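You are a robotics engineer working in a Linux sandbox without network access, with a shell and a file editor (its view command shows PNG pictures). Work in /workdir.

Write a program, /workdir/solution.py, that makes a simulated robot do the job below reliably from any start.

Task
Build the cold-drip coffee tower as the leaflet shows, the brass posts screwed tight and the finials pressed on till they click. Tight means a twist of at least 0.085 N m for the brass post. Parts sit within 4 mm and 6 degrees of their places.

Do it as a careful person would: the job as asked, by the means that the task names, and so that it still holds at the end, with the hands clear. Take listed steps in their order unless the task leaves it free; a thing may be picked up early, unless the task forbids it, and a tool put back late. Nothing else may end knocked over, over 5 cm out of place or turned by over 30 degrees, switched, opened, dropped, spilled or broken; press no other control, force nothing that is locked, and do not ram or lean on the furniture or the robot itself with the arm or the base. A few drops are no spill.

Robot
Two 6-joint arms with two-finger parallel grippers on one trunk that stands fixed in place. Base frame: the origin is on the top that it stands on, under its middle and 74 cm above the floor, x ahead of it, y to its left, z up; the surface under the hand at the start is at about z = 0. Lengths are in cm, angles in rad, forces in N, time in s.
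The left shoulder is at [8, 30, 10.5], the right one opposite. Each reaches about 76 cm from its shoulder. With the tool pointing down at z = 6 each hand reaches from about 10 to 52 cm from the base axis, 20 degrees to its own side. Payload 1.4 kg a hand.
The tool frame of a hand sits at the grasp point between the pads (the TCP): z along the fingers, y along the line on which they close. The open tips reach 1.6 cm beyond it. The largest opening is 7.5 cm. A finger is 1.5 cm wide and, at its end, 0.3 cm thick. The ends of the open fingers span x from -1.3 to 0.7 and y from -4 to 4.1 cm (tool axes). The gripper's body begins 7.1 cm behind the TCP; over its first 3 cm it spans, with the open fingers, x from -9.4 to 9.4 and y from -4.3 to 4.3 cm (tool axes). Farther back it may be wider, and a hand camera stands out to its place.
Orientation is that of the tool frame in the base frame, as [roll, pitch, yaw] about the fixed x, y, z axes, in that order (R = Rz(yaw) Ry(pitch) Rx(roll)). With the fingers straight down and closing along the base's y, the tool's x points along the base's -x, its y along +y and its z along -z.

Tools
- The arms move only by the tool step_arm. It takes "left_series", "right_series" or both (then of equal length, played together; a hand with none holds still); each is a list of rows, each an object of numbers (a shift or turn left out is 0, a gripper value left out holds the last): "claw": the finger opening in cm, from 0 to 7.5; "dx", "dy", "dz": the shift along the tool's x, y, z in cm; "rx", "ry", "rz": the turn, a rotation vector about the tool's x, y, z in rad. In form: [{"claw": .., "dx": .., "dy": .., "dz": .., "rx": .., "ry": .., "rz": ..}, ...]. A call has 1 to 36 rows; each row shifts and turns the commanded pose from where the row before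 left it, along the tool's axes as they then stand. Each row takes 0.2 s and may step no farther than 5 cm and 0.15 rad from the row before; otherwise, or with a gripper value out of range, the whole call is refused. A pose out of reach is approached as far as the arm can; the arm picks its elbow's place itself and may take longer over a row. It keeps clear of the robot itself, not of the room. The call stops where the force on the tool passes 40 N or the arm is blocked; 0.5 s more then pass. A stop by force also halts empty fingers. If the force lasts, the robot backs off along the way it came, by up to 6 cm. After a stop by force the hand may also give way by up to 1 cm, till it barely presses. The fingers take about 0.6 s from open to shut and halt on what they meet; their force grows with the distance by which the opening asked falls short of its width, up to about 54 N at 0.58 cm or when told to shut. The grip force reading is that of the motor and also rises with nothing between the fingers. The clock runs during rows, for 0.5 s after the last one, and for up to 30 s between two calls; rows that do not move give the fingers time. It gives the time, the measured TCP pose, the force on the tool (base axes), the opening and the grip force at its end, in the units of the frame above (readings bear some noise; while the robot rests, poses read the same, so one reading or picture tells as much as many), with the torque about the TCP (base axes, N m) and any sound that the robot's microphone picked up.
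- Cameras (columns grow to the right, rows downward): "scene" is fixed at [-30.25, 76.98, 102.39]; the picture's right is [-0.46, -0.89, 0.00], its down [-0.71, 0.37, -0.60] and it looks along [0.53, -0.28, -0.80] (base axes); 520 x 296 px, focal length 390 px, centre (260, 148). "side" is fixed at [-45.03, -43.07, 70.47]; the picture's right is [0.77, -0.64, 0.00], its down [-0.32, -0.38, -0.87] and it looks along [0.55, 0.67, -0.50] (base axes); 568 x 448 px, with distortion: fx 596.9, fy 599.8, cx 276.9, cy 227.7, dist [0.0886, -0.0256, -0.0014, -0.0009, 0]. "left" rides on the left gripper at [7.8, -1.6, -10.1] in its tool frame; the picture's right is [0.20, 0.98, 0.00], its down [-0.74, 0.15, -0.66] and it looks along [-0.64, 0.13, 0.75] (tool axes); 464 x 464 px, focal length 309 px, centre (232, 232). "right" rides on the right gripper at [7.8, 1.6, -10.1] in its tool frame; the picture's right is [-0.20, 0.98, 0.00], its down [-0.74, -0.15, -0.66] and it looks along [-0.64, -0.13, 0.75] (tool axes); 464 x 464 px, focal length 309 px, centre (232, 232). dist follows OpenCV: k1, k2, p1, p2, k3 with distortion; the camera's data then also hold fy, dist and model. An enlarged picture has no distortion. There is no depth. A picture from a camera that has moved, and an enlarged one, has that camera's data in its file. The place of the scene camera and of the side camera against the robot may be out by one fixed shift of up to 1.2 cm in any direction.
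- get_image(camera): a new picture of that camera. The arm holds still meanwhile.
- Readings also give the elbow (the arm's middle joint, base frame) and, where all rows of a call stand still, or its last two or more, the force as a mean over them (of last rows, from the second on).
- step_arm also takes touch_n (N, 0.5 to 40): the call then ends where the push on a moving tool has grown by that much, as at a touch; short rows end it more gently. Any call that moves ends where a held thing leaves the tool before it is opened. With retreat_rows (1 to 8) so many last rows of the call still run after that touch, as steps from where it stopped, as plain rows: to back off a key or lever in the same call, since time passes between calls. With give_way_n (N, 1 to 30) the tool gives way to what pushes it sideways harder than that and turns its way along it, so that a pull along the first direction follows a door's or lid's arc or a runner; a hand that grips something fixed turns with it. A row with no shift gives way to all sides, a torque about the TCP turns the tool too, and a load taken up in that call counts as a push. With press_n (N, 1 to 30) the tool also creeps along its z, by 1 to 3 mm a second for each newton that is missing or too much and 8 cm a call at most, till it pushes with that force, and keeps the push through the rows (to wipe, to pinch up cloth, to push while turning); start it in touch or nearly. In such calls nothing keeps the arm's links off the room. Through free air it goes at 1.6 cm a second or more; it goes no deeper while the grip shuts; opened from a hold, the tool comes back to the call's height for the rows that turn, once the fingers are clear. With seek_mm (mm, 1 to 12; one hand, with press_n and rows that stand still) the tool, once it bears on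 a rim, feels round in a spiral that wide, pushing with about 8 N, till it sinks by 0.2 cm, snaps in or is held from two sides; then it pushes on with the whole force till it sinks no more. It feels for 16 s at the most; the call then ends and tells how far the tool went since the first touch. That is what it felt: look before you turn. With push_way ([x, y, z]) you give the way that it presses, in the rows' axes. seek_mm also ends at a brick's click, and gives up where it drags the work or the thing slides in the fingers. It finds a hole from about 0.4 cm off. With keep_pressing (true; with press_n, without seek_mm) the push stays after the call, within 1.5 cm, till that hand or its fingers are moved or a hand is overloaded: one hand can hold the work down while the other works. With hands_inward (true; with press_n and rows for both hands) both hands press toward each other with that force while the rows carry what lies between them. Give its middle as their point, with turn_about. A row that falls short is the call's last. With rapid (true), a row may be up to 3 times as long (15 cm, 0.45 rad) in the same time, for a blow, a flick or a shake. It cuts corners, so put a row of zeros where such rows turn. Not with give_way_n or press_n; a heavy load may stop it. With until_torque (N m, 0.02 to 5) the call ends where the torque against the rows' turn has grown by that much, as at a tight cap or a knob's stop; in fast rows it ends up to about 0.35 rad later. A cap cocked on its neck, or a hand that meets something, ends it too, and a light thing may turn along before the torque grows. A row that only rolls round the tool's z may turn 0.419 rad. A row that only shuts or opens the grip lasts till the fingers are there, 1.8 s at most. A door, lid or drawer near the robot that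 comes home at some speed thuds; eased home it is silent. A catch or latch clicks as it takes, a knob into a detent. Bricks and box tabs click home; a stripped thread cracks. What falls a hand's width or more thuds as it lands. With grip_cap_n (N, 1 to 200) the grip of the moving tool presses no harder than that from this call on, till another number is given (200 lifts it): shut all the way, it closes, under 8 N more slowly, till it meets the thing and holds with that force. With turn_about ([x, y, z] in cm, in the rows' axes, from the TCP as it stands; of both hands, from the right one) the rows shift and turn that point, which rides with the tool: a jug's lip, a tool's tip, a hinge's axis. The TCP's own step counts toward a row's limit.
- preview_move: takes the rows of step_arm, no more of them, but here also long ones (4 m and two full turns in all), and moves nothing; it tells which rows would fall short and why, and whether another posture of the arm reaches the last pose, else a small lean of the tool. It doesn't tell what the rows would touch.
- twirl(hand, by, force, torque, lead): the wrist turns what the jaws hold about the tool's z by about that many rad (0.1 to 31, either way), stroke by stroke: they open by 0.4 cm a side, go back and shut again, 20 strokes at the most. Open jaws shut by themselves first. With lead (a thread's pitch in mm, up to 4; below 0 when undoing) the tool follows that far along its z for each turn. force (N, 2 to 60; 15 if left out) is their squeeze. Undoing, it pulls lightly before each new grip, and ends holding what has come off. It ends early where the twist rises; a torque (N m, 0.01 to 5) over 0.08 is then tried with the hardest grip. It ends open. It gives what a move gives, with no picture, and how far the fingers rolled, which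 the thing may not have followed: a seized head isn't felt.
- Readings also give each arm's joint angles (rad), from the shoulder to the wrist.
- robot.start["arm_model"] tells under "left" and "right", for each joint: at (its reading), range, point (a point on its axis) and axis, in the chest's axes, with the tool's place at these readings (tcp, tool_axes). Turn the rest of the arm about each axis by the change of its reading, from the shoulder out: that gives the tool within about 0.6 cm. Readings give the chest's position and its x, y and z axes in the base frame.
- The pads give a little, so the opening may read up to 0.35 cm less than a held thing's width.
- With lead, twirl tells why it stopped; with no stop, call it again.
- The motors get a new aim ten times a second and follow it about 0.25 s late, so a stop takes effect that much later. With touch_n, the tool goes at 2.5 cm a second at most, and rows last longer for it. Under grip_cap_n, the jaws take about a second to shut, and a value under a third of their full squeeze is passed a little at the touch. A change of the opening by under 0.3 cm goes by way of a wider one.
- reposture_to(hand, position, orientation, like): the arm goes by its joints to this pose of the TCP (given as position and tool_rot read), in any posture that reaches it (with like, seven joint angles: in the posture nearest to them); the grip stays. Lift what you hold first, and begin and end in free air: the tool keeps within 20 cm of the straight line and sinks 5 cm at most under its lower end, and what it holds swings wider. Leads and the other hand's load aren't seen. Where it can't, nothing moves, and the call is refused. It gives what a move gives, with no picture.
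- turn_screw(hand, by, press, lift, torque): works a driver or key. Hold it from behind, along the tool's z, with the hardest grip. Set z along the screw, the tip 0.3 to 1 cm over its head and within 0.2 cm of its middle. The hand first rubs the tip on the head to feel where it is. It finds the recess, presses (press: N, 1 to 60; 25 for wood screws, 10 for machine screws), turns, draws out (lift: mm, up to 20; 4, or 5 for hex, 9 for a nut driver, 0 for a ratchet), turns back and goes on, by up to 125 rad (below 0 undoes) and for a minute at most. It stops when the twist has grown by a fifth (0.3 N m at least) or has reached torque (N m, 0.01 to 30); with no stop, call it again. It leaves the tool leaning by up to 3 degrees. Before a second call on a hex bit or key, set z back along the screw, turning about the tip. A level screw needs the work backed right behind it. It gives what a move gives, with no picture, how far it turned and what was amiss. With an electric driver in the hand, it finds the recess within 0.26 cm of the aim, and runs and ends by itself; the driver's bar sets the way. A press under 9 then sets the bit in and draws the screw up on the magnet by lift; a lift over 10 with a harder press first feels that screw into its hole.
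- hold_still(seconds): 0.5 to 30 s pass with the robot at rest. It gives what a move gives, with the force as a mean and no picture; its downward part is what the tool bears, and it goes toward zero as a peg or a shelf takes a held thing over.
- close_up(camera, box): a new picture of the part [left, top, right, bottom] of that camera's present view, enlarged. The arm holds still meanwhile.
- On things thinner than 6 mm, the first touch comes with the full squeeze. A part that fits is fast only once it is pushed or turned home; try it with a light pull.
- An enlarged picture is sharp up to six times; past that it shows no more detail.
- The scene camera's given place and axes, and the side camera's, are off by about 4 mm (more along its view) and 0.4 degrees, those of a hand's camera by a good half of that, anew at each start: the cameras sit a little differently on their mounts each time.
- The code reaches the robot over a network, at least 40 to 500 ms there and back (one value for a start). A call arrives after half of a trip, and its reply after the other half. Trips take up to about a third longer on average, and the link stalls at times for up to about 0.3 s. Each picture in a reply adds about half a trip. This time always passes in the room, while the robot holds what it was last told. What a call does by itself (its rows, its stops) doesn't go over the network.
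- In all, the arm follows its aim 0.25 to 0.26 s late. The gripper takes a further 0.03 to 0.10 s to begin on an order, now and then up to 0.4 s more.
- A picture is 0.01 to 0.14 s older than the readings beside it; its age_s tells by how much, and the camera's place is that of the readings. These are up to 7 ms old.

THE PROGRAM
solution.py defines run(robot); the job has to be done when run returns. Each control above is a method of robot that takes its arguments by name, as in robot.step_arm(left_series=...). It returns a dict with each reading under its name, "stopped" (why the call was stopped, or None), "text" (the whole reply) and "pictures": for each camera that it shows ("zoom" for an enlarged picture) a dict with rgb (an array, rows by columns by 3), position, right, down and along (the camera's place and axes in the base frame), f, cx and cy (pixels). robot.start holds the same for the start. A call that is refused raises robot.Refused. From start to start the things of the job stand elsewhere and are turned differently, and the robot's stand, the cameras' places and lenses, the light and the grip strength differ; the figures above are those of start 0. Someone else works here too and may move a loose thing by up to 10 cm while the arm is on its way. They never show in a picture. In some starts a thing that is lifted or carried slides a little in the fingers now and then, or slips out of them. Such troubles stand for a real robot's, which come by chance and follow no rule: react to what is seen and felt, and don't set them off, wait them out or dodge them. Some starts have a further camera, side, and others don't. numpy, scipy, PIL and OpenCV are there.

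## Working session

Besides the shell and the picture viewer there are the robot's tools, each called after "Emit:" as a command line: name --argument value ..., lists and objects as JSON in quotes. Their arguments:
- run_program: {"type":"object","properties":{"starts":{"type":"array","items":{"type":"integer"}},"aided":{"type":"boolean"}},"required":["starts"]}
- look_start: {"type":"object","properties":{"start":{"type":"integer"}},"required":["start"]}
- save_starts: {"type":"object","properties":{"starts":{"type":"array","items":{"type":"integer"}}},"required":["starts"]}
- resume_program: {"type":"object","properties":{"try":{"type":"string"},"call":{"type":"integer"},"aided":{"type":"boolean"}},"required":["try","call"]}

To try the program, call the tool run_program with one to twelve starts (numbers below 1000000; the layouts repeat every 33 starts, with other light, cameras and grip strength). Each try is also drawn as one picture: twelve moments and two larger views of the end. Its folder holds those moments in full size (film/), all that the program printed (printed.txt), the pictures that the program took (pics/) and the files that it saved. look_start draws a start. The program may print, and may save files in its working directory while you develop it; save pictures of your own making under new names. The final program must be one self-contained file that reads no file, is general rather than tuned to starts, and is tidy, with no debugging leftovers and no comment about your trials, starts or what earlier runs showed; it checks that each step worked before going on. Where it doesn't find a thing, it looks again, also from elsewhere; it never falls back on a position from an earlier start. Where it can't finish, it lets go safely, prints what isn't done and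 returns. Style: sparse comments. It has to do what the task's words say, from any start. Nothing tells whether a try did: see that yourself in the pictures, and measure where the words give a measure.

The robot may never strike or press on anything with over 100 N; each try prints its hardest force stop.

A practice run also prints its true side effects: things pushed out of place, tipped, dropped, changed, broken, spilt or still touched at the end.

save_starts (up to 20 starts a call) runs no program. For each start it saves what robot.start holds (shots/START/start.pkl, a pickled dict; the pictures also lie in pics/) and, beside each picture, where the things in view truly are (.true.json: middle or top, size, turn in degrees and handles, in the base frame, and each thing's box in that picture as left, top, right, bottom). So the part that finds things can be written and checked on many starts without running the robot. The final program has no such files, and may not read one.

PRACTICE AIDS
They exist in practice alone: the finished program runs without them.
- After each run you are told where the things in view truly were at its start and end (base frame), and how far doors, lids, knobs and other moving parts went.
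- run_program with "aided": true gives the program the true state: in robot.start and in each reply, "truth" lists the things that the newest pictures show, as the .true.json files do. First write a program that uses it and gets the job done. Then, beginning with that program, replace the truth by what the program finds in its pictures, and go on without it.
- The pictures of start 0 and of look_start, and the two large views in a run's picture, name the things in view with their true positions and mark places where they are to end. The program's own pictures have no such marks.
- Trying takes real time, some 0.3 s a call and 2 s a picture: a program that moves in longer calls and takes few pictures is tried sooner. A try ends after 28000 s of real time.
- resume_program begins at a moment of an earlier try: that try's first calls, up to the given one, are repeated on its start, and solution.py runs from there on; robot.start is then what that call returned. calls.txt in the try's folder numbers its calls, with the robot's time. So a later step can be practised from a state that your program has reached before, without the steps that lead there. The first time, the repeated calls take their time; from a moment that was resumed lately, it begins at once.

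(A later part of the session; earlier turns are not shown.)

Emit:
run_program --starts '[413,414,415,416,417,418,419,420,421,422,423,424]' --aided false

```text
start 413: the program ran to its end; ended at 1265 s after 604 calls; force stops 0; side effects: none; picture: runs/040_start413/film.png
truly, at the start (base frame, cm): tall glass beaker middle [52.0, 16.5, 3.7], turned 117.0 degrees; beaker collar middle [13.1, 16.0, 0.9], turned 65.0 degrees; narrow coffee glass middle [41.1, 9.7, 3.3], turned 24.0 degrees; stemmed steel filter middle [11.4, 5.6, 1.9], turned 98.0 degrees; steel drip spreader middle [40.2, -9.5, 0.9], turned 161.0 degrees; wide water glass middle [16.7, -12.0, 3.6], turned 48.0 degrees; wooden water lid middle [25.9, -0.8, 0.9], turned -29.0 degrees; brass drip valve middle [22.2, 58.5, 5.8], turned -105.0 degrees; round deck middle [42.3, 46.4, 1.9], turned -91.0 degrees; round deck middle [42.5, 63.4, 1.9], turned -91.0 degrees; black post middle [14.9, 42.3, 6.3], turned -105.0 degrees; black post middle [16.3, 47.6, 6.3], turned -105.0 degrees; black post middle [17.8, 52.9, 6.3], turned -105.0 degrees; brass post middle [20.3, 40.8, 6.7], turned -105.0 degrees; brass finial middle [48.2, 36.2, 1.1], turned 37.0 degrees; brass post middle [21.7, 46.1, 6.7], turned -105.0 degrees
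truly, at the end (base frame, cm): tall glass beaker middle [36.4, 27.0, 4.9], turned 141.0 degrees; beaker collar middle [36.5, 26.9, 8.8], turned 107.0 degrees; narrow coffee glass middle [36.4, 26.9, 14.3], turned 48.0 degrees; stemmed steel filter middle [36.5, 26.8, 14.9], turned 145.0 degrees; wide water glass middle [36.4, 27.1, 24.4], turned 120.0 degrees; wooden water lid middle [36.4, 27.0, 28.2], turned 37.0 degrees; brass drip valve middle [36.4, 27.1, 25.8], turned -175.0 degrees; round deck middle [36.4, 26.9, 12.1], turned -90.0 degrees; round deck middle [36.5, 27.0, 21.9], turned -90.0 degrees; black post middle [42.0, 27.0, 18.1], turned 174.0 degrees; black post middle [33.8, 22.2, 18.1], turned 168.0 degrees; black post middle [33.8, 31.8, 18.1], turned -180.0 degrees; brass post middle [42.0, 27.0, 8.3], turned -168.0 degrees; brass finial middle [33.8, 31.8, 23.6], turned 73.0 degrees; brass post middle [33.7, 22.2, 8.3], turned 180.0 degrees; brass finial middle [42.0, 27.0, 23.6], turned -90.0 degrees

start 414: the program ran to its end; ended at 1102 s after 611 calls; force stops 0; side effects: none; picture: runs/040_start414/film.png
truly, at the start (base frame, cm): tall glass beaker middle [52.5, 18.1, 3.7], turned 174.0 degrees; beaker collar middle [15.1, -19.8, 0.9], turned 101.0 degrees; narrow coffee glass middle [48.7, -18.2, 3.3], turned 38.0 degrees; stemmed steel filter middle [56.6, 6.9, 1.9], turned 8.0 degrees; steel drip spreader middle [27.5, -23.8, 0.9], turned -111.0 degrees; wide water glass middle [15.2, -1.1, 3.6], turned 173.0 degrees; wooden water lid middle [17.4, 8.5, 0.9], turned 1.0 degrees; brass drip valve middle [28.7, 49.4, 5.8], turned -116.0 degrees; round deck middle [43.7, 36.0, 1.9], turned -90.0 degrees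; round deck middle [43.7, 53.0, 1.9], turned -90.0 degrees; black post middle [18.4, 34.9, 6.3], turned -116.0 degrees; black post middle [20.8, 39.9, 6.3], turned -116.0 degrees; black post middle [23.3, 44.8, 6.3], turned -116.0 degrees; brass post middle [23.4, 32.4, 6.7], turned -116.0 degrees; brass finial middle [11.5, 19.9, 1.1], turned -41.0 degrees; brass post middle [25.8, 37.4, 6.7], turned -116.0 degrees
truly, at the end (base frame, cm): tall glass beaker middle [36.5, 16.9, 4.9], turned -145.0 degrees; beaker collar middle [36.5, 16.9, 8.8], turned -170.0 degrees; narrow coffee glass middle [36.5, 16.9, 14.3], turned 80.0 degrees; stemmed steel filter middle [36.5, 16.8, 14.9], turned 2.0 degrees; steel drip spreader middle [36.5, 16.8, 17.8], turned -52.0 degrees; wide water glass middle [36.6, 16.9, 24.4], turned -121.0 degrees; wooden water lid middle [36.7, 16.9, 28.2], turned 54.0 degrees; brass drip valve middle [36.6, 16.9, 25.8], turned 173.0 degrees; round deck middle [36.4, 16.9, 12.1], turned -91.0 degrees; round deck middle [36.7, 16.9, 21.9], turned 149.0 degrees; black post middle [33.8, 21.7, 18.1], turned 180.0 degrees; black post middle [42.1, 16.9, 18.1], turned 174.0 degrees; black post middle [33.7, 12.1, 18.1], turned 180.0 degrees; brass post middle [42.0, 16.9, 8.3], turned -119.0 degrees; brass finial middle [33.8, 21.7, 23.6], turned 0.0 degrees; brass post middle [33.7, 12.2, 8.3], turned -149.0 degrees

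start 415: the program ran to its end; ended at 1161 s after 673 calls; force stops 0; side effects: none; picture: runs/040_start415/film.png
truly, at the start (base frame, cm): tall glass beaker middle [54.7, -14.5, 3.7], turned -147.0 degrees; beaker collar middle [27.6, -28.2, 0.9], turned -91.0 degrees; narrow coffee glass middle [28.4, -35.2, 3.3], turned -86.0 degrees; stemmed steel filter middle [61.5, -41.9, 1.9], turned -57.0 degrees; steel drip spreader middle [14.5, -45.0, 0.9], turned -89.0 degrees; wide water glass middle [36.4, -31.9, 3.6], turned 168.0 degrees; wooden water lid middle [28.6, -55.3, 0.9], turned 70.0 degrees; round deck middle [42.5, 10.5, 1.9], turned -81.0 degrees; round deck middle [39.9, 27.3, 1.9], turned -81.0 degrees; black post middle [20.8, 3.2, 6.3], turned -92.0 degrees; black post middle [21.0, 8.7, 6.3], turned -92.0 degrees; black post middle [21.3, 14.2, 6.3], turned -92.0 degrees; brass post middle [26.4, 2.9, 6.7], turned -92.0 degrees; brass finial middle [22.0, -22.9, 1.1], turned 23.0 degrees; brass post middle [26.6, 8.4, 6.7], turned -92.0 degrees; brass finial middle [22.4, -11.5, 1.1], turned 100.0 degrees
truly, at the end (base frame, cm): tall glass beaker middle [36.6, -13.0, 4.9], turned -172.0 degrees; beaker collar middle [36.5, -13.1, 8.8], turned -1.0 degrees; narrow coffee glass middle [36.4, -13.1, 14.3], turned -44.0 degrees; stemmed steel filter middle [36.3, -13.1, 14.9], turned 2.0 degrees; steel drip spreader middle [36.4, -13.0, 17.8], turned 19.0 degrees; wide water glass middle [36.6, -12.9, 24.4], turned -143.0 degrees; wooden water lid middle [36.5, -12.9, 28.2], turned 165.0 degrees; brass drip valve middle [36.6, -12.9, 25.8], turned -127.0 degrees; round deck middle [36.4, -13.0, 12.1], turned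 -90.0 degrees; round deck middle [36.6, -13.0, 21.9], turned -90.0 degrees; black post middle [42.1, -13.0, 18.1], turned -138.0 degrees; black post middle [33.7, -8.2, 18.1], turned -138.0 degrees; black post middle [33.8, -17.7, 18.1], turned -144.0 degrees; brass post middle [42.0, -13.0, 8.3], turned -153.0 degrees; brass finial middle [33.7, -8.2, 23.6], turned 4.0 degrees; brass post middle [33.7, -17.8, 8.3], turned -174.0 degrees
the brass post hangs by its pin; trying again
the brass has to be taken anew; trying again
the deck is not where it was; trying again
the filter is not where it was; trying again
the filter is not where it was; trying again

start 416: the program ran to its end; ended at 1289 s after 627 calls; force stops 0; side effects: none; picture: runs/040_start416/film.png
truly, at the start (base frame, cm): tall glass beaker middle [63.7, -5.5, 3.7], turned -56.0 degrees; beaker collar middle [12.7, 9.8, 0.9], turned 175.0 degrees; narrow coffee glass middle [24.4, -9.6, 3.3], turned 71.0 degrees; stemmed steel filter middle [31.4, 0.9, 1.9], turned -112.0 degrees; steel drip spreader middle [5.7, -14.4, 0.9], turned -9.0 degrees; wide water glass middle [46.8, -4.8, 3.6], turned 7.0 degrees; wooden water lid middle [10.1, -4.6, 0.9], turned -170.0 degrees; brass drip valve middle [28.7, 54.0, 5.8], turned -87.0 degrees; round deck middle [43.7, 36.0, 1.9], turned -90.0 degrees; round deck middle [43.7, 53.0, 1.9], turned -90.0 degrees; black post middle [26.7, 36.4, 6.3], turned -87.0 degrees; black post middle [26.4, 41.9, 6.3], turned -87.0 degrees; black post middle [26.2, 47.4, 6.3], turned -87.0 degrees; brass post middle [32.2, 36.7, 6.7], turned -87.0 degrees; brass finial middle [12.9, 18.4, 1.1], turned 140.0 degrees; brass post middle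 [32.0, 42.2, 6.7], turned -87.0 degrees
truly, at the end (base frame, cm): tall glass beaker middle [36.4, 17.0, 4.9], turned 48.0 degrees; beaker collar middle [36.4, 16.9, 8.8], turned -114.0 degrees; narrow coffee glass middle [36.4, 17.0, 14.3], turned 112.0 degrees; stemmed steel filter middle [36.4, 17.0, 14.9], turned -76.0 degrees; steel drip spreader middle [36.4, 17.0, 17.8], turned 81.0 degrees; wide water glass middle [36.6, 16.9, 24.4], turned 26.0 degrees; wooden water lid middle [36.6, 16.9, 28.2], turned -85.0 degrees; brass drip valve middle [36.5, 16.9, 25.8], turned -150.0 degrees; round deck middle [36.4, 17.0, 12.1], turned -90.0 degrees; round deck middle [36.6, 17.0, 21.9], turned -90.0 degrees; black post middle [42.1, 17.0, 18.1], turned -121.0 degrees; black post middle [33.8, 12.2, 18.1], turned -151.0 degrees; black post middle [33.8, 21.8, 18.1], turned -144.0 degrees; brass post middle [42.0, 17.0, 8.3], turned -114.0 degrees; brass finial middle [33.8, 21.8, 23.6], turned 132.0 degrees; brass post middle [33.7, 12.3, 8.3], turned -144.0 degrees

start 417: the program ran to its end; ended at 1232 s after 634 calls; force stops 0; side effects: none; picture: runs/040_start417/film.png
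truly, at the start (base frame, cm): tall glass beaker middle [51.1, -17.3, 3.7], turned 5.0 degrees; beaker collar middle [15.1, -12.7, 0.9], turned -109.0 degrees; narrow coffee glass middle [35.9, -50.2, 3.3], turned -73.0 degrees; stemmed steel filter middle [4.7, -44.1, 1.9], turned -97.0 degrees; steel drip spreader middle [29.7, -23.7, 0.9], turned -171.0 degrees; wide water glass middle [32.6, -34.7, 3.6], turned 80.0 degrees; wooden water lid middle [44.7, -33.3, 0.9], turned -54.0 degrees; brass drip valve middle [23.6, 27.4, 5.8], turned -87.0 degrees; round deck middle [38.7, 12.6, 1.9], turned -92.0 degrees; round deck middle [39.4, 29.6, 1.9], turned -92.0 degrees; black post middle [21.8, 9.8, 6.3], turned -87.0 degrees; black post middle [21.4, 15.3, 6.3], turned -87.0 degrees; black post middle [21.1, 20.8, 6.3], turned -87.0 degrees; brass post middle [27.4, 10.1, 6.7], turned -87.0 degrees; brass post middle [27.0, 15.6, 6.7], turned -87.0 degrees; brass finial middle [20.4, -4.4, 1.1], turned 89.0 degrees
truly, at the end (base frame, cm): tall glass beaker middle [31.7, -7.9, 4.9], turned -14.0 degrees; beaker collar middle [31.6, -7.9, 8.8], turned -109.0 degrees; narrow coffee glass middle [31.6, -8.0, 14.3], turned 11.0 degrees; stemmed steel filter middle [31.6, -7.9, 14.9], turned 53.0 degrees; steel drip spreader middle [31.5, -8.0, 17.8], turned -141.0 degrees; wide water glass middle [31.6, -8.0, 24.4], turned 147.0 degrees; wooden water lid middle [31.6, -8.0, 28.2], turned -10.0 degrees; brass drip valve middle [31.7, -7.9, 25.8], turned -121.0 degrees; round deck middle [31.7, -8.0, 12.1], turned -91.0 degrees; round deck middle [31.7, -8.0, 21.9], turned -90.0 degrees; black post middle [37.1, -8.0, 18.1], turned -120.0 degrees; black post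 middle [29.0, -3.2, 18.1], turned -37.0 degrees; black post middle [28.9, -12.7, 18.1], turned -127.0 degrees; brass post middle [28.8, -12.7, 8.3], turned -127.0 degrees; brass finial middle [28.8, -12.7, 23.6], turned 41.0 degrees; brass post middle [28.9, -3.2, 8.3], turned -116.0 degrees

start 418: the program ran to its end; ended at 1115 s after 635 calls; force stops 0; side effects: none; picture: runs/040_start418/film.png
truly, at the start (base frame, cm): tall glass beaker middle [18.7, -21.2, 3.7], turned 111.0 degrees; beaker collar middle [17.1, 21.2, 0.9], turned 142.0 degrees; narrow coffee glass middle [59.6, -3.5, 3.3], turned 146.0 degrees; stemmed steel filter middle [26.8, 1.2, 1.9], turned -58.0 degrees; steel drip spreader middle [32.2, -27.3, 0.9], turned 14.0 degrees; wide water glass middle [44.9, -4.9, 3.6], turned 141.0 degrees; wooden water lid middle [33.9, -13.9, 0.9], turned 56.0 degrees; brass drip valve middle [24.2, 49.5, 5.8], turned -99.0 degrees; round deck middle [42.5, 41.4, 1.9], turned -81.0 degrees; round deck middle [39.9, 58.1, 1.9], turned -81.0 degrees; black post middle [18.5, 32.7, 6.3], turned -99.0 degrees; black post middle [19.4, 38.1, 6.3], turned -99.0 degrees; black post middle [20.3, 43.5, 6.3], turned -99.0 degrees; brass post middle [24.1, 31.8, 6.7], turned -99.0 degrees; brass finial middle [50.2, 28.8, 1.1], turned 68.0 degrees; brass post middle [25.0, 37.2, 6.7], turned -99.0 degrees
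truly, at the end (base frame, cm): tall glass beaker middle [36.3, 17.0, 4.9], turned 140.0 degrees; beaker collar middle [36.4, 16.9, 8.8], turned 154.0 degrees; narrow coffee glass middle [36.4, 17.0, 14.3], turned 152.0 degrees; stemmed steel filter middle [36.3, 17.0, 14.9], turned -53.0 degrees; steel drip spreader middle [36.4, 17.0, 17.8], turned 68.0 degrees; wide water glass middle [36.5, 17.0, 24.4], turned 165.0 degrees; wooden water lid middle [36.5, 17.1, 28.2], turned 92.0 degrees; brass drip valve middle [36.6, 17.0, 25.8], turned -174.0 degrees; round deck middle [36.4, 17.0, 12.1], turned -90.0 degrees; round deck middle [36.5, 17.0, 21.9], turned -90.0 degrees; black post middle [33.8, 21.7, 18.1], turned -156.0 degrees; black post middle [33.7, 12.1, 18.1], turned -180.0 degrees; black post middle [42.0, 16.9, 18.1], turned -174.0 degrees; brass post middle [41.9, 17.0, 8.3], turned -125.0 degrees; brass finial middle [33.7, 12.1, 23.6], turned 21.0 degrees; brass post middle [33.7, 12.2, 8.3], turned -137.0 degrees

start 419: the program ran to its end; ended at 1061 s after 615 calls; force stops 0; side effects: none; picture: runs/040_start419/film.png
truly, at the start (base frame, cm): tall glass beaker middle [52.2, 13.6, 3.7], turned -20.0 degrees; beaker collar middle [36.9, -9.0, 0.9], turned -173.0 degrees; narrow coffee glass middle [50.5, 0.3, 3.3], turned -90.0 degrees; stemmed steel filter middle [21.0, 16.6, 1.9], turned 133.0 degrees; steel drip spreader middle [12.4, -9.5, 0.9], turned -10.0 degrees; wide water glass middle [28.3, -0.9, 3.6], turned 88.0 degrees; wooden water lid middle [27.9, -17.7, 0.9], turned -5.0 degrees; brass drip valve middle [26.6, 49.2, 5.8], turned -108.0 degrees; round deck middle [42.8, 35.0, 1.9], turned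 -87.0 degrees; round deck middle [42.0, 52.0, 1.9], turned -87.0 degrees; black post middle [18.5, 33.5, 6.3], turned -108.0 degrees; black post middle [20.2, 38.7, 6.3], turned -108.0 degrees; black post middle [21.9, 44.0, 6.3], turned -108.0 degrees; brass post middle [23.8, 31.8, 6.7], turned -108.0 degrees; brass finial middle [21.0, 24.6, 1.1], turned -92.0 degrees; brass post middle [25.5, 37.0, 6.7], turned -108.0 degrees
truly, at the end (base frame, cm): tall glass beaker middle [36.3, 16.9, 4.9], turned -15.0 degrees; beaker collar middle [36.4, 16.9, 8.8], turned 175.0 degrees; narrow coffee glass middle [36.4, 17.0, 14.3], turned -85.0 degrees; stemmed steel filter middle [36.5, 17.0, 14.9], turned 144.0 degrees; steel drip spreader middle [36.4, 17.0, 17.8], turned 50.0 degrees; wide water glass middle [36.5, 17.0, 24.4], turned 135.0 degrees; wooden water lid middle [36.6, 17.0, 28.2], turned 42.0 degrees; brass drip valve middle [36.6, 17.0, 25.8], turned -168.0 degrees; round deck middle [36.4, 17.0, 12.1], turned -90.0 degrees; round deck middle [36.5, 17.0, 21.9], turned -90.0 degrees; black post middle [33.7, 21.8, 18.1], turned -174.0 degrees; black post middle [42.0, 17.0, 18.1], turned 180.0 degrees; black post middle [33.7, 12.2, 18.1], turned 174.0 degrees; brass post middle [41.9, 17.0, 8.3], turned -105.0 degrees; brass finial middle [33.7, 12.2, 23.6], turned -52.0 degrees; brass post middle [33.7, 12.2, 8.3], turned -144.0 degrees

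start 420: the program ran to its end; ended at 1085 s after 629 calls; force stops 0; side effects: none; picture: runs/040_start420/film.png
truly, at the start (base frame, cm): tall glass beaker middle [38.8, -0.2, 3.7], turned -173.0 degrees; beaker collar middle [37.7, -27.4, 0.9], turned 122.0 degrees; narrow coffee glass middle [56.2, 7.6, 3.3], turned 31.0 degrees; stemmed steel filter middle [31.6, -12.5, 1.9], turned 39.0 degrees; steel drip spreader middle [17.7, 15.0, 0.9], turned 122.0 degrees; wide water glass middle [17.0, -2.7, 3.6], turned 30.0 degrees; wooden water lid middle [18.3, -12.4, 0.9], turned -107.0 degrees; brass drip valve middle [28.3, 51.7, 5.8], turned -109.0 degrees; round deck middle [43.5, 38.4, 1.9], turned -93.0 degrees; round deck middle [44.5, 55.4, 1.9], turned -93.0 degrees; black post middle [19.9, 36.0, 6.3], turned -109.0 degrees; black post middle [21.7, 41.2, 6.3], turned -109.0 degrees; black post middle [23.5, 46.4, 6.3], turned -109.0 degrees; brass post middle [25.2, 34.2, 6.7], turned -109.0 degrees; brass finial middle [47.5, -4.0, 1.1], turned -95.0 degrees; brass post middle [27.0, 39.4, 6.7], turned -109.0 degrees
truly, at the end (base frame, cm): tall glass beaker middle [36.6, 17.0, 4.9], turned -106.0 degrees; beaker collar middle [36.6, 17.0, 8.8], turned 175.0 degrees; narrow coffee glass middle [36.5, 16.9, 14.3], turned 13.0 degrees; steel drip spreader middle [36.5, 17.0, 17.8], turned 123.0 degrees; wide water glass middle [36.6, 16.9, 24.4], turned 97.0 degrees; wooden water lid middle [36.5, 16.9, 28.2], turned -29.0 degrees; brass drip valve middle [36.5, 16.8, 25.8], turned 179.0 degrees; round deck middle [36.6, 16.9, 12.1], turned -90.0 degrees; round deck middle [36.6, 16.9, 21.9], turned 150.0 degrees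; black post middle [42.1, 16.9, 18.1], turned -180.0 degrees; black post middle [33.8, 12.2, 18.1], turned 174.0 degrees; black post middle [33.8, 21.7, 18.1], turned -173.0 degrees; brass post middle [42.0, 17.0, 8.3], turned -149.0 degrees; brass finial middle [33.8, 21.7, 23.6], turned -130.0 degrees; brass post middle [33.8, 12.2, 8.3], turned -150.0 degrees; brass finial middle [33.8, 12.2, 23.6], turned 25.0 degrees
the filter is not where it was; trying again
the lid slipped out of the fingers; trying again

start 421: the program ran to its end; ended at 1180 s after 663 calls; force stops 0; side effects: none; picture: runs/040_start421/film.png
truly, at the start (base frame, cm): tall glass beaker middle [45.2, 1.9, 3.7], turned 179.0 degrees; beaker collar middle [21.6, 21.4, 0.9], turned 172.0 degrees; narrow coffee glass middle [40.0, 13.2, 3.3], turned -94.0 degrees; stemmed steel filter middle [22.5, 0.4, 1.9], turned -11.0 degrees; steel drip spreader middle [24.3, 11.0, 0.9], turned -176.0 degrees; wide water glass middle [50.4, 19.6, 3.6], turned 86.0 degrees; wooden water lid middle [5.6, 9.2, 0.9], turned 15.0 degrees; brass drip valve middle [19.2, 59.0, 5.8], turned -58.0 degrees; round deck middle [43.7, 46.0, 1.9], turned -90.0 degrees; round deck middle [43.7, 63.0, 1.9], turned -90.0 degrees; black post middle [26.2, 42.7, 6.3], turned -58.0 degrees; black post middle [23.2, 47.3, 6.3], turned -58.0 degrees; black post middle [20.3, 52.0, 6.3], turned -58.0 degrees; brass post middle [30.9, 45.7, 6.7], turned -58.0 degrees; brass finial middle [15.2, 36.5, 1.1], turned 84.0 degrees; brass post middle [28.0, 50.3, 6.7], turned -58.0 degrees
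truly, at the end (base frame, cm): tall glass beaker middle [36.5, 26.9, 4.9], turned -68.0 degrees; beaker collar middle [36.4, 27.0, 8.8], turned -128.0 degrees; narrow coffee glass middle [36.3, 27.1, 14.3], turned -63.0 degrees; stemmed steel filter middle [36.4, 27.1, 14.9], turned 42.0 degrees; steel drip spreader middle [36.4, 27.0, 17.8], turned -147.0 degrees; wide water glass middle [36.5, 26.9, 24.4], turned 31.0 degrees; wooden water lid middle [36.4, 26.8, 28.2], turned 135.0 degrees; brass drip valve middle [36.4, 26.9, 25.8], turned -126.0 degrees; round deck middle [36.4, 27.0, 12.1], turned -91.0 degrees; round deck middle [36.6, 26.9, 21.9], turned -90.0 degrees; black post middle [42.0, 26.9, 18.1], turned -91.0 degrees; black post middle [33.7, 22.3, 18.1], turned -121.0 degrees; black post middle [33.8, 31.8, 18.1], turned -127.0 degrees; brass post middle [42.0, 26.9, 8.3], turned -137.0 degrees; brass finial middle [33.8, 31.8, 23.6], turned 15.0 degrees; brass post middle [33.7, 22.2, 8.3], turned -114.0 degrees

start 422: the program ran to its end; ended at 1132 s after 639 calls; force stops 0; side effects: none; picture: runs/040_start422/film.png
truly, at the start (base frame, cm): tall glass beaker middle [51.7, -40.0, 3.7], turned 72.0 degrees; beaker collar middle [6.0, -10.0, 0.9], turned 102.0 degrees; narrow coffee glass middle [45.3, -11.1, 3.3], turned 102.0 degrees; stemmed steel filter middle [31.4, -36.2, 1.9], turned 128.0 degrees; steel drip spreader middle [48.9, -25.9, 0.9], turned 149.0 degrees; wide water glass middle [37.4, -49.4, 3.6], turned -22.0 degrees; wooden water lid middle [18.1, -38.9, 0.9], turned -160.0 degrees; brass drip valve middle [24.1, 24.9, 5.8], turned -92.0 degrees; round deck middle [39.1, 9.3, 1.9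], turned -89.0 degrees; round deck middle [38.9, 26.3, 1.9], turned -89.0 degrees; black post middle [20.7, 7.6, 6.3], turned -92.0 degrees; black post middle [20.9, 13.0, 6.3], turned -92.0 degrees; black post middle [21.1, 18.5, 6.3], turned -92.0 degrees; brass post middle [26.3, 7.3, 6.7], turned -92.0 degrees; brass post middle [26.5, 12.8, 6.7], turned -92.0 degrees; brass finial middle [14.3, -3.5, 1.1], turned -73.0 degrees
truly, at the end (base frame, cm): tall glass beaker middle [31.6, -8.0, 4.9], turned 84.0 degrees; beaker collar middle [31.6, -8.0, 8.8], turned 60.0 degrees; narrow coffee glass middle [31.5, -7.9, 14.3], turned 60.0 degrees; stemmed steel filter middle [31.5, -7.8, 14.9], turned -165.0 degrees; steel drip spreader middle [31.5, -8.0, 17.8], turned -169.0 degrees; wide water glass middle [31.6, -7.9, 24.4], turned 50.0 degrees; wooden water lid middle [31.6, -7.8, 28.2], turned -46.0 degrees; brass drip valve middle [31.6, -7.9, 25.8], turned -133.0 degrees; round deck middle [31.6, -8.0, 21.9], turned -89.0 degrees; round deck middle [31.5, -8.1, 12.1], turned -90.0 degrees; black post middle [37.1, -8.0, 18.1], turned -126.0 degrees; black post middle [28.8, -3.2, 18.1], turned -161.0 degrees; black post middle [28.8, -12.8, 18.1], turned -126.0 degrees; brass post middle [37.0, -8.0, 8.3], turned -125.0 degrees; brass finial middle [28.8, -12.8, 23.6], turned -55.0 degrees; brass post middle [28.8, -12.8, 8.3], turned -126.0 degrees

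start 423: the program ran to its end; ended at 1140 s after 500 calls; force stops 0; side effects: dt high0 on the floor; picture: runs/040_start423/film.png
truly, at the start (base frame, cm): tall glass beaker middle [57.8, -13.5, 3.7], turned -18.0 degrees; beaker collar middle [19.3, -29.9, 0.9], turned 106.0 degrees; narrow coffee glass middle [49.4, -45.9, 3.3], turned -126.0 degrees; stemmed steel filter middle [23.6, -20.8, 1.9], turned 66.0 degrees; steel drip spreader middle [41.8, -35.0, 0.9], turned -127.0 degrees; wide water glass middle [32.4, -28.8, 3.6], turned -1.0 degrees; wooden water lid middle [21.7, -53.2, 0.9], turned 146.0 degrees; brass drip valve middle [17.9, 9.9, 5.8], turned -106.0 degrees; round deck middle [38.1, 11.3, 1.9], turned -81.0 degrees; round deck middle [35.4, 28.0, 1.9], turned -81.0 degrees; black post middle [10.2, -6.1, 6.3], turned -106.0 degrees; black post middle [11.8, -0.8, 6.3], turned -106.0 degrees; black post middle [13.3, 4.4, 6.3], turned -106.0 degrees; brass post middle [15.6, -7.7, 6.7], turned -106.0 degrees; brass finial middle [50.1, -26.9, 1.1], turned -5.0 degrees; brass post middle [17.2, -2.4, 6.7], turned -106.0 degrees
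truly, at the end (base frame, cm): tall glass beaker middle [36.5, -12.9, 4.9], turned -30.0 degrees; beaker collar middle [36.5, -13.0, 8.8], turned 135.0 degrees; narrow coffee glass middle [36.5, -13.0, 14.3], turned -79.0 degrees; steel drip spreader middle [36.5, -13.0, 17.8], turned -96.0 degrees; wide water glass middle [32.4, -28.8, 3.6], turned -1.0 degrees; wooden water lid middle [21.7, -53.2, 0.9], turned 146.0 degrees; brass drip valve middle [17.9, 9.9, 5.8], turned -106.0 degrees; round deck middle [36.5, -13.0, 12.1], turned -90.0 degrees; round deck middle [35.4, 28.0, 1.9], turned -81.0 degrees; black post middle [-55.2, 1.6, -73.1], turned -90.0 degrees; black post middle [13.4, 0.8, 6.2], turned -121.0 degrees; black post middle [42.1, -12.9, 18.1], turned 114.0 degrees; brass post middle [42.1, -13.0, 8.3], turned 158.0 degrees; brass finial middle [50.1, -26.9, 1.1], turned -5.0 degrees; brass post middle [33.8, -8.2, 8.3], turned -132.0 degrees; brass finial middle [13.4, -17.1, 1.1], turned -11.0 degrees
the black slipped out of the fingers; trying again
no way to carry the black; trying again
no way to carry the black; trying again
no way to carry the black; trying again
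the black is not where it was; trying again
the black is not where it was; trying again
no way to carry the black; trying again
no way to carry the black; trying again
no way to carry the black; trying again
no way to carry the black; trying again
no way to carry the black; trying again
no way to carry the black; trying again
no way to carry the black; trying again
no way to carry the black; trying again
no way to carry the black; trying again
no way to carry the black; trying again
no way to carry the black; trying again
no way to carry the black; trying again
no way to carry the black; trying again
no way to carry the black; trying again
no way to carry the black; trying again
no way to carry the black; trying again
no way to carry the black; trying again
Stopped: no way to carry the black. Not done: black, black, deck, finial, finial, finial, wide, valve, lid.

start 424: the program ran to its end; ended at 1129 s after 660 calls; force stops 0; side effects: none; picture: runs/040_start424/film.png
truly, at the start (base frame, cm): tall glass beaker middle [33.6, -13.1, 3.7], turned 174.0 degrees; beaker collar middle [18.6, 11.6, 0.9], turned -75.0 degrees; narrow coffee glass middle [61.3, 4.6, 3.3], turned -173.0 degrees; stemmed steel filter middle [34.0, -3.3, 1.9], turned 30.0 degrees; steel drip spreader middle [14.6, 3.0, 0.9], turned 7.0 degrees; wide water glass middle [41.8, -7.7, 3.6], turned -179.0 degrees; wooden water lid middle [58.5, 29.0, 0.9], turned -162.0 degrees; brass drip valve middle [25.1, 61.8, 5.8], turned -83.0 degrees; round deck middle [43.2, 48.9, 1.9], turned -85.0 degrees; round deck middle [41.8, 65.8, 1.9], turned -85.0 degrees; black post middle [24.4, 44.1, 6.3], turned -83.0 degrees; black post middle [23.7, 49.6, 6.3], turned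 -83.0 degrees; black post middle [23.1, 55.0, 6.3], turned -83.0 degrees; brass post middle [29.9, 44.7, 6.7], turned -83.0 degrees; brass finial middle [22.8, 36.5, 1.1], turned -128.0 degrees; brass post middle [29.3, 50.2, 6.7], turned -83.0 degrees
truly, at the end (base frame, cm): tall glass beaker middle [36.5, 26.9, 4.9], turned -97.0 degrees; beaker collar middle [36.5, 27.0, 8.8], turned -22.0 degrees; narrow coffee glass middle [36.7, 26.9, 14.3], turned -150.0 degrees; stemmed steel filter middle [36.8, 27.0, 14.9], turned 53.0 degrees; steel drip spreader middle [36.7, 26.9, 17.8], turned 83.0 degrees; wide water glass middle [36.4, 26.9, 24.4], turned -138.0 degrees; wooden water lid middle [36.4, 26.9, 28.2], turned -125.0 degrees; brass drip valve middle [36.5, 26.9, 25.8], turned -138.0 degrees; round deck middle [36.5, 26.9, 12.1], turned -90.0 degrees; round deck middle [36.5, 26.9, 21.9], turned -90.0 degrees; black post middle [42.1, 27.0, 18.1], turned -120.0 degrees; black post middle [33.8, 22.2, 18.1], turned -156.0 degrees; black post middle [33.8, 31.7, 18.1], turned -138.0 degrees; brass post middle [42.0, 26.9, 8.3], turned -114.0 degrees; brass finial middle [42.1, 26.9, 23.6], turned -171.0 degrees; brass post middle [33.7, 22.2, 8.3], turned -132.0 degrees
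the lid has to be taken in another way; trying again
```

```bash
cd /workdir && ls runs/040_start423 && ls runs/040_start423/pics | wc -l && ls runs/040_start423/film && sed -n 1,5p runs/040_start423/calls.txt | cut -c1-300; cat runs/040_start423/printed.txt | head -3; cat my/m.py; ls dev
```

```text
calls.txt
film
film.png
pics
printed.txt
solution.py
286
00_0s.png
01_37s.png
02_75s.png
03_130s.png
04_185s.png
05_257s.png
06_370s.png
07_516s.png
08_708s.png
09_829s.png
10_982s.png
11_1140s.png
1 1.5 s step_arm
2 3.1 s step_arm
3 3.4 s close_up
4 3.8 s close_up
5 4.2 s close_up
the black slipped out of the fingers; trying again
no way to carry the black; trying again
no way to carry the black; trying again
import sys,glob,cv2,numpy as np
# usage: m.py out cols size files...
out,cols,size=sys.argv[1],int(sys.argv[2]),int(sys.argv[3]);fs=sys.argv[4:]
rows=(len(fs)+cols-1)//cols
ims=[]
for f in fs:
    im=cv2.imread(f);s=size/im.shape[1]
    im=cv2.resize(im,None,fx=s,fy=s,interpolation=cv2.INTER_AREA if s<1 else cv2.INTER_CUBIC)
    cv2.putText(im,f.split('/')[-1][:-4],(3,14),0,0.5,(0,255,255),1);ims.append(im)
h=max(i.shape[0] for i in ims)
M=np.zeros((rows*h,cols*size,3),np.uint8)
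for j,im in enumerate(ims): M[j//cols*h:j//cols*h+im.shape[0],j%cols*size:j%cols*size+im.shape[1]]=im[:,:size]
cv2.imwrite(out,M)
ba.py
ba1.py
ba2.py
base.py
cal.py
chk.py
ed.py
exp1.py
exp2.py
exp3.py
exp4.py
exp5.py
geo.json
geo.py
keep.sh
lib1.py
lk.py
mk.py
mock.py
mock0.py
mock_push.py
mocks.sh
off.py
story.sh
sum.sh
tour1.py
tour2.py
tour3.py
tour4.py
tour5.py
tour6.py
wrap.py
```

View /workdir/runs/040_start423/film.png

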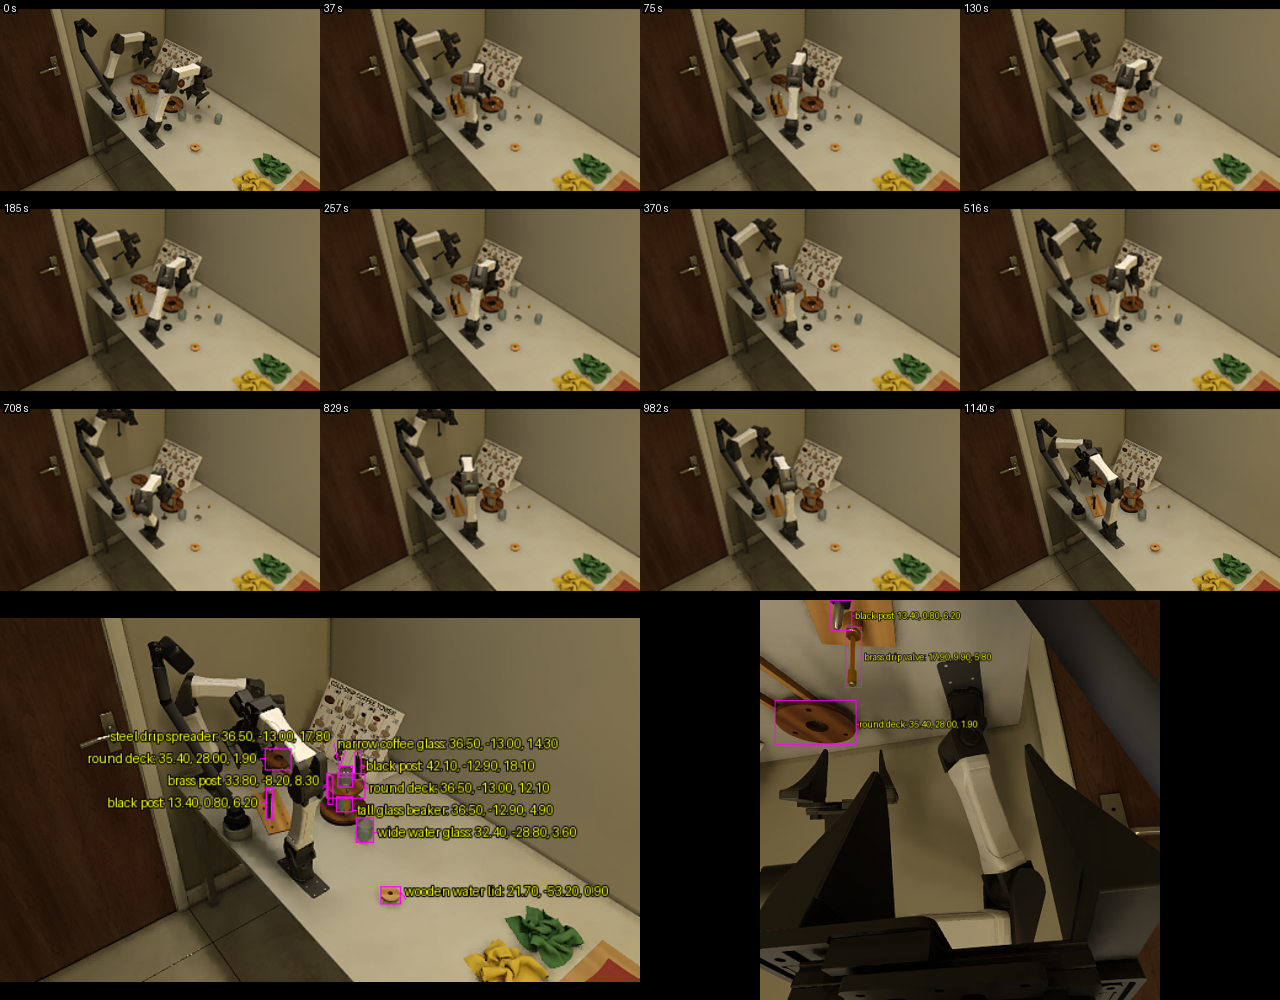

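```bash
cd /workdir && awk '$1>=375' runs/040_start423/calls.txt | awk '{printf "%s:%s:%s  ", $1,$2,substr($4,1,4)}' | fold -w 200; echo; ls runs/040_start423/pics | grep png | tail -50 | tr '\n' ' '
```

```text
375:804.8:get_  376:808.7:step  377:809.0:get_  378:813.4:step  379:813.6:get_  380:817.2:step  381:817.5:get_  382:819.7:clos  383:824.0:step  384:824.3:get_  385:826.8:step  386:827.0:get_  387:829.
2:step  388:829.5:get_  389:834.9:step  390:835.2:get_  391:841.8:step  392:842.0:get_  393:846.1:step  394:846.3:get_  395:851.3:step  396:851.5:get_  397:857.8:step  398:858.1:get_  399:863.7:step  
400:864.0:get_  401:866.3:step  402:866.5:get_  403:871.5:step  404:871.7:get_  405:880.6:step  406:881.0:get_  407:884.9:step  408:885.1:get_  409:889.5:step  410:889.7:get_  411:897.2:step  412:897.
5:get_  413:900.1:clos  414:907.3:step  415:907.6:get_  416:910.6:step  417:910.9:get_  418:917.2:step  419:917.5:get_  420:924.0:step  421:924.3:get_  422:931.2:step  423:931.5:get_  424:933.6:step  
425:935.8:step  426:936.0:get_  427:938.5:step  428:938.8:get_  429:941.3:step  430:941.5:get_  431:946.3:step  432:946.6:get_  433:954.8:step  434:955.0:get_  435:961.3:step  436:961.6:get_  437:967.
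0:step  438:967.3:get_  439:973.0:step  440:973.2:get_  441:977.6:step  442:979.0:step  443:981.8:step  444:982.1:get_  445:984.2:step  446:984.5:get_  447:986.9:step  448:988.1:step  449:990.3:step  
450:997.2:step  451:997.5:get_  452:999.5:step  453:1001.0:step  454:1001.3:clos  455:1002.9:step  456:1003.2:clos  457:1005.2:step  458:1006.4:step  459:1007.6:step  460:1008.8:step  461:1010.0:step 
 462:1011.1:step  463:1012.4:step  464:1013.5:step  465:1015.1:step  466:1016.9:step  467:1017.2:get_  468:1022.2:step  469:1022.5:get_  470:1029.7:step  471:1029.9:get_  472:1037.3:step  473:1037.5:g
et_  474:1044.1:step  475:1044.3:get_  476:1053.4:step  477:1053.7:get_  478:1059.2:step  479:1059.5:get_  480:1067.1:step  481:1067.4:get_  482:1073.7:step  483:1074.0:get_  484:1081.6:step  485:1081
.8:get_  486:1087.1:step  487:1087.4:get_  488:1096.0:step  489:1096.3:get_  490:1104.8:step  491:1105.1:get_  492:1111.7:step  493:1112.0:get_  494:1120.1:step  495:1120.3:get_  496:1127.2:step  497:
1127.5:get_  498:1135.4:step  499:1135.7:get_  500:1139.9:step  
436_right.png 439_right.png 441_right.png 443_left.png 445_left.png 447_right.png 449_right.png 451_right.png 453_right.png 455_right.png 458_left.png 460_right.png 462_right.png 464_right.png 465_zoom.png 467_right.png 469_right.png 471_left.png 473_right.png 476_left.png 479_right.png 481_right.png 483_right.png 485_left.png 487_left.png 489_left.png 491_right.png 493_left.png 498_right.png 500_right.png 505_right.png 508_zoom.png 510_zoom.png 521_right.png 523_left.png 525_left.png 528_left.png 530_left.png 532_left.png 534_left.png 536_left.png 538_left.png 540_left.png 542_left.png 545_left.png 547_right.png 549_right.png 551_left.png 553_left.png 555_left.png 
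```

```bash
cd /workdir && awk '$1>=350 && $1<378' runs/040_start423/calls.txt | awk '{printf "%s:%s:%s  ", $1,$2,substr($4,1,4)}' | fold -w 200; echo; cd runs/040_start423/pics; F=$(ls *.png | tail -66 | head -16); echo $F; python /workdir/my/m.py /workdir/my/a.png 4 400 $F
```

```text
350:765.2:step  351:765.5:get_  352:767.1:step  353:768.7:step  354:769.0:clos  355:771.2:step  356:772.8:step  357:774.4:step  358:775.9:step  359:777.1:step  360:778.7:step  361:779.0:get_  362:781.
6:step  363:785.0:step  364:785.2:get_  365:787.4:step  366:787.6:get_  367:790.1:step  368:791.7:step  369:793.9:step  370:796.0:step  371:796.3:get_  372:800.3:step  373:800.6:get_  374:804.5:step  
375:804.8:get_  376:808.7:step  377:809.0:get_  
391_right.png 393_right.png 395_right.png 400_right.png 403_zoom.png 410_right.png 413_right.png 416_right.png 421_right.png 423_right.png 425_right.png 427_right.png 429_right.png 431_right.png 432_zoom.png 434_right.png
```

View /workdir/my/a.png

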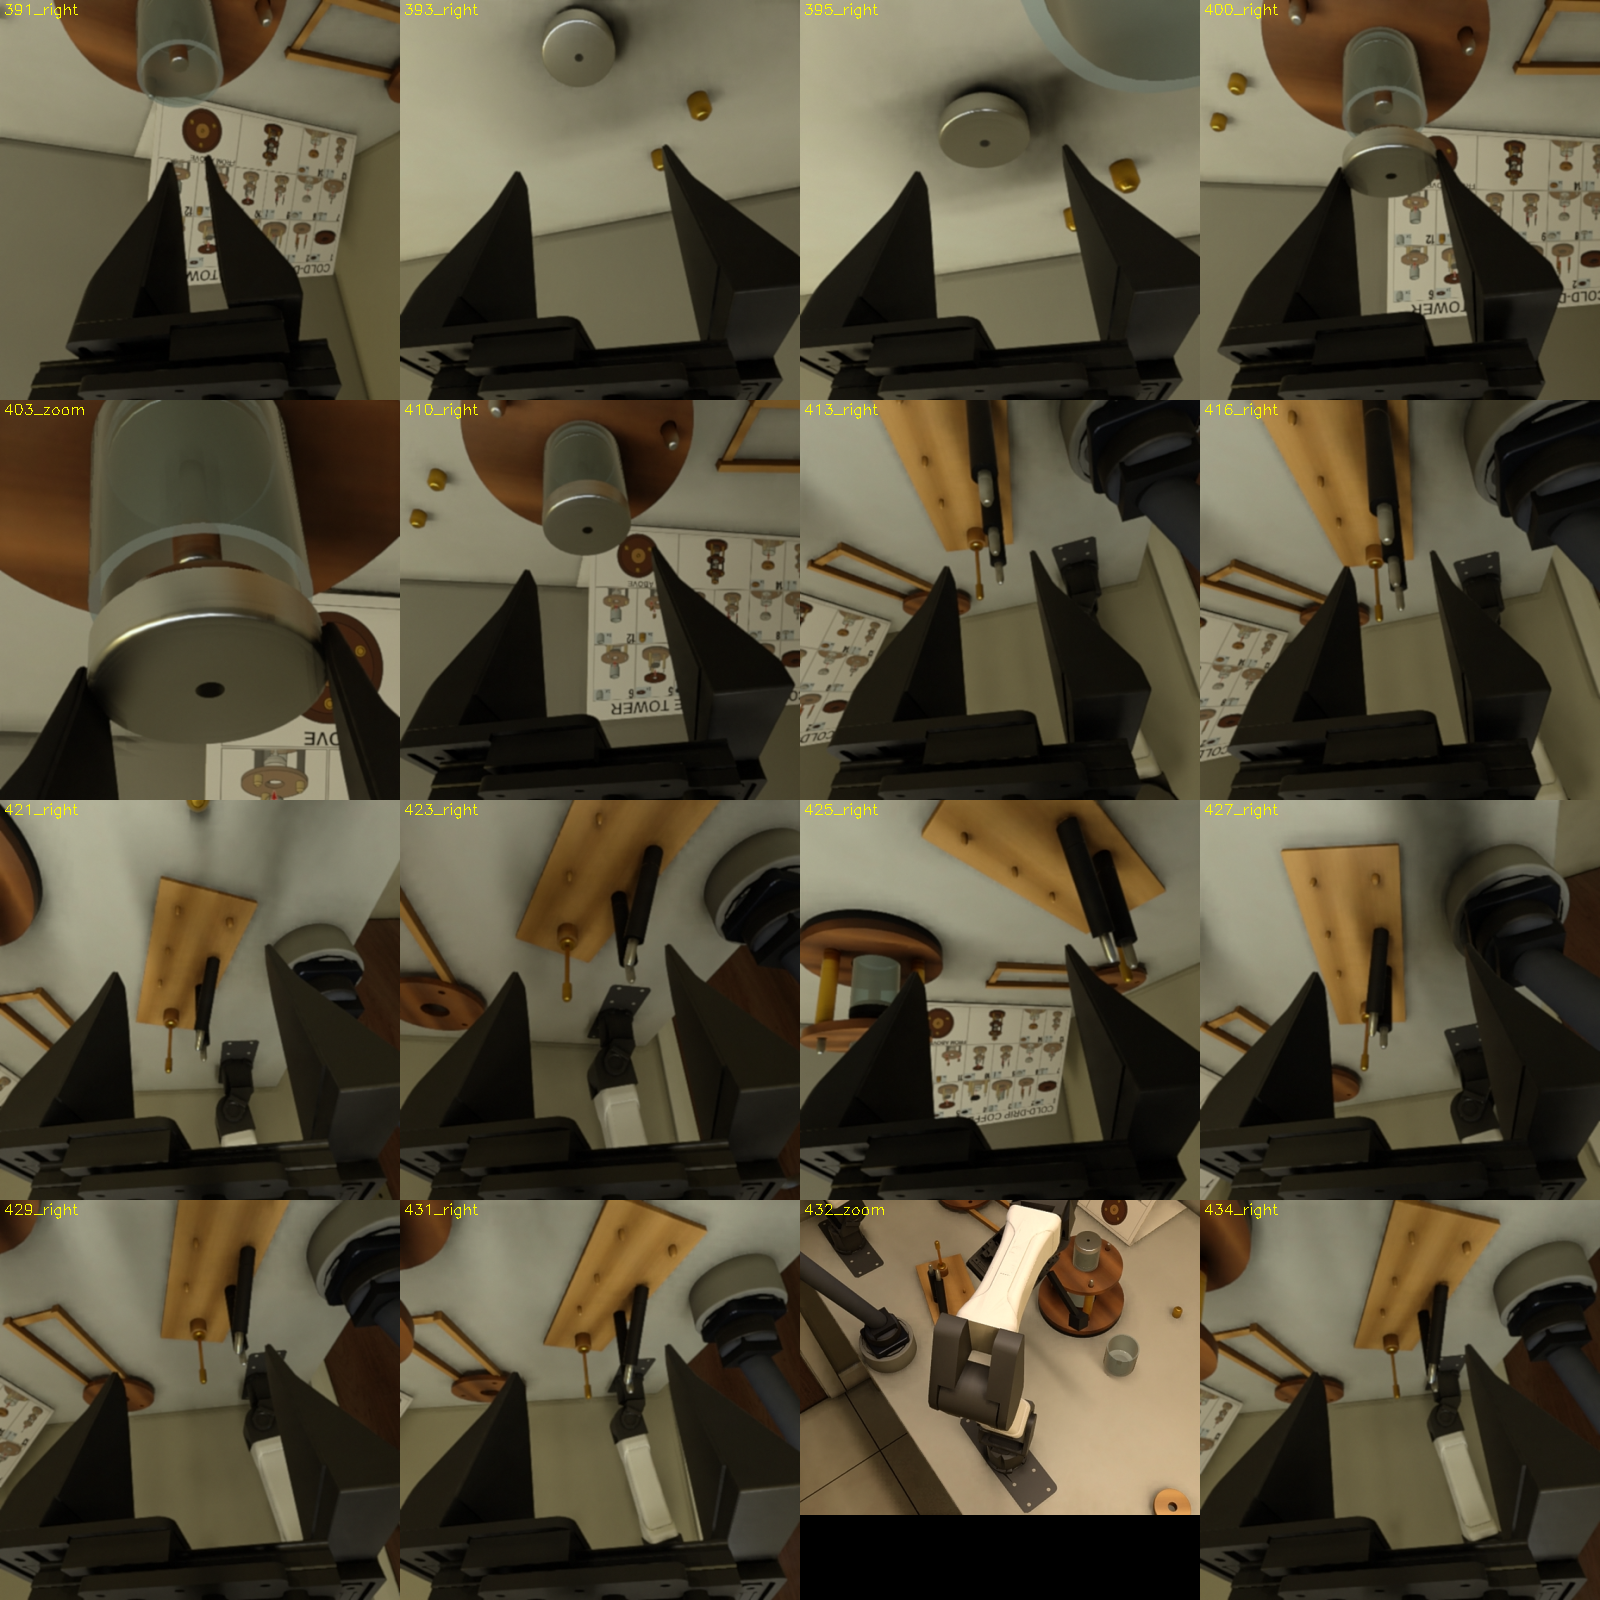

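```bash
cd /workdir/runs/040_start423/pics; F=$(ls *.png | tail -50 | head -36 | sed -n '1p;4p;7p;10p;13p;16p;17p;18p;19p;20p;21p;22p;23p;24p;25p;27p;28p;29p;30p;31p;34p;35p;36p'); echo $F; python /workdir/my/m.py /workdir/my/a.png 6 300 $F 553_left.png
```

```text
436_right.png 443_left.png 449_right.png 455_right.png 462_right.png 467_right.png 469_right.png 471_left.png 473_right.png 476_left.png 479_right.png 481_right.png 483_right.png 485_left.png 487_left.png 491_right.png 493_left.png 498_right.png 500_right.png 505_right.png 521_right.png 523_left.png 525_left.png
```

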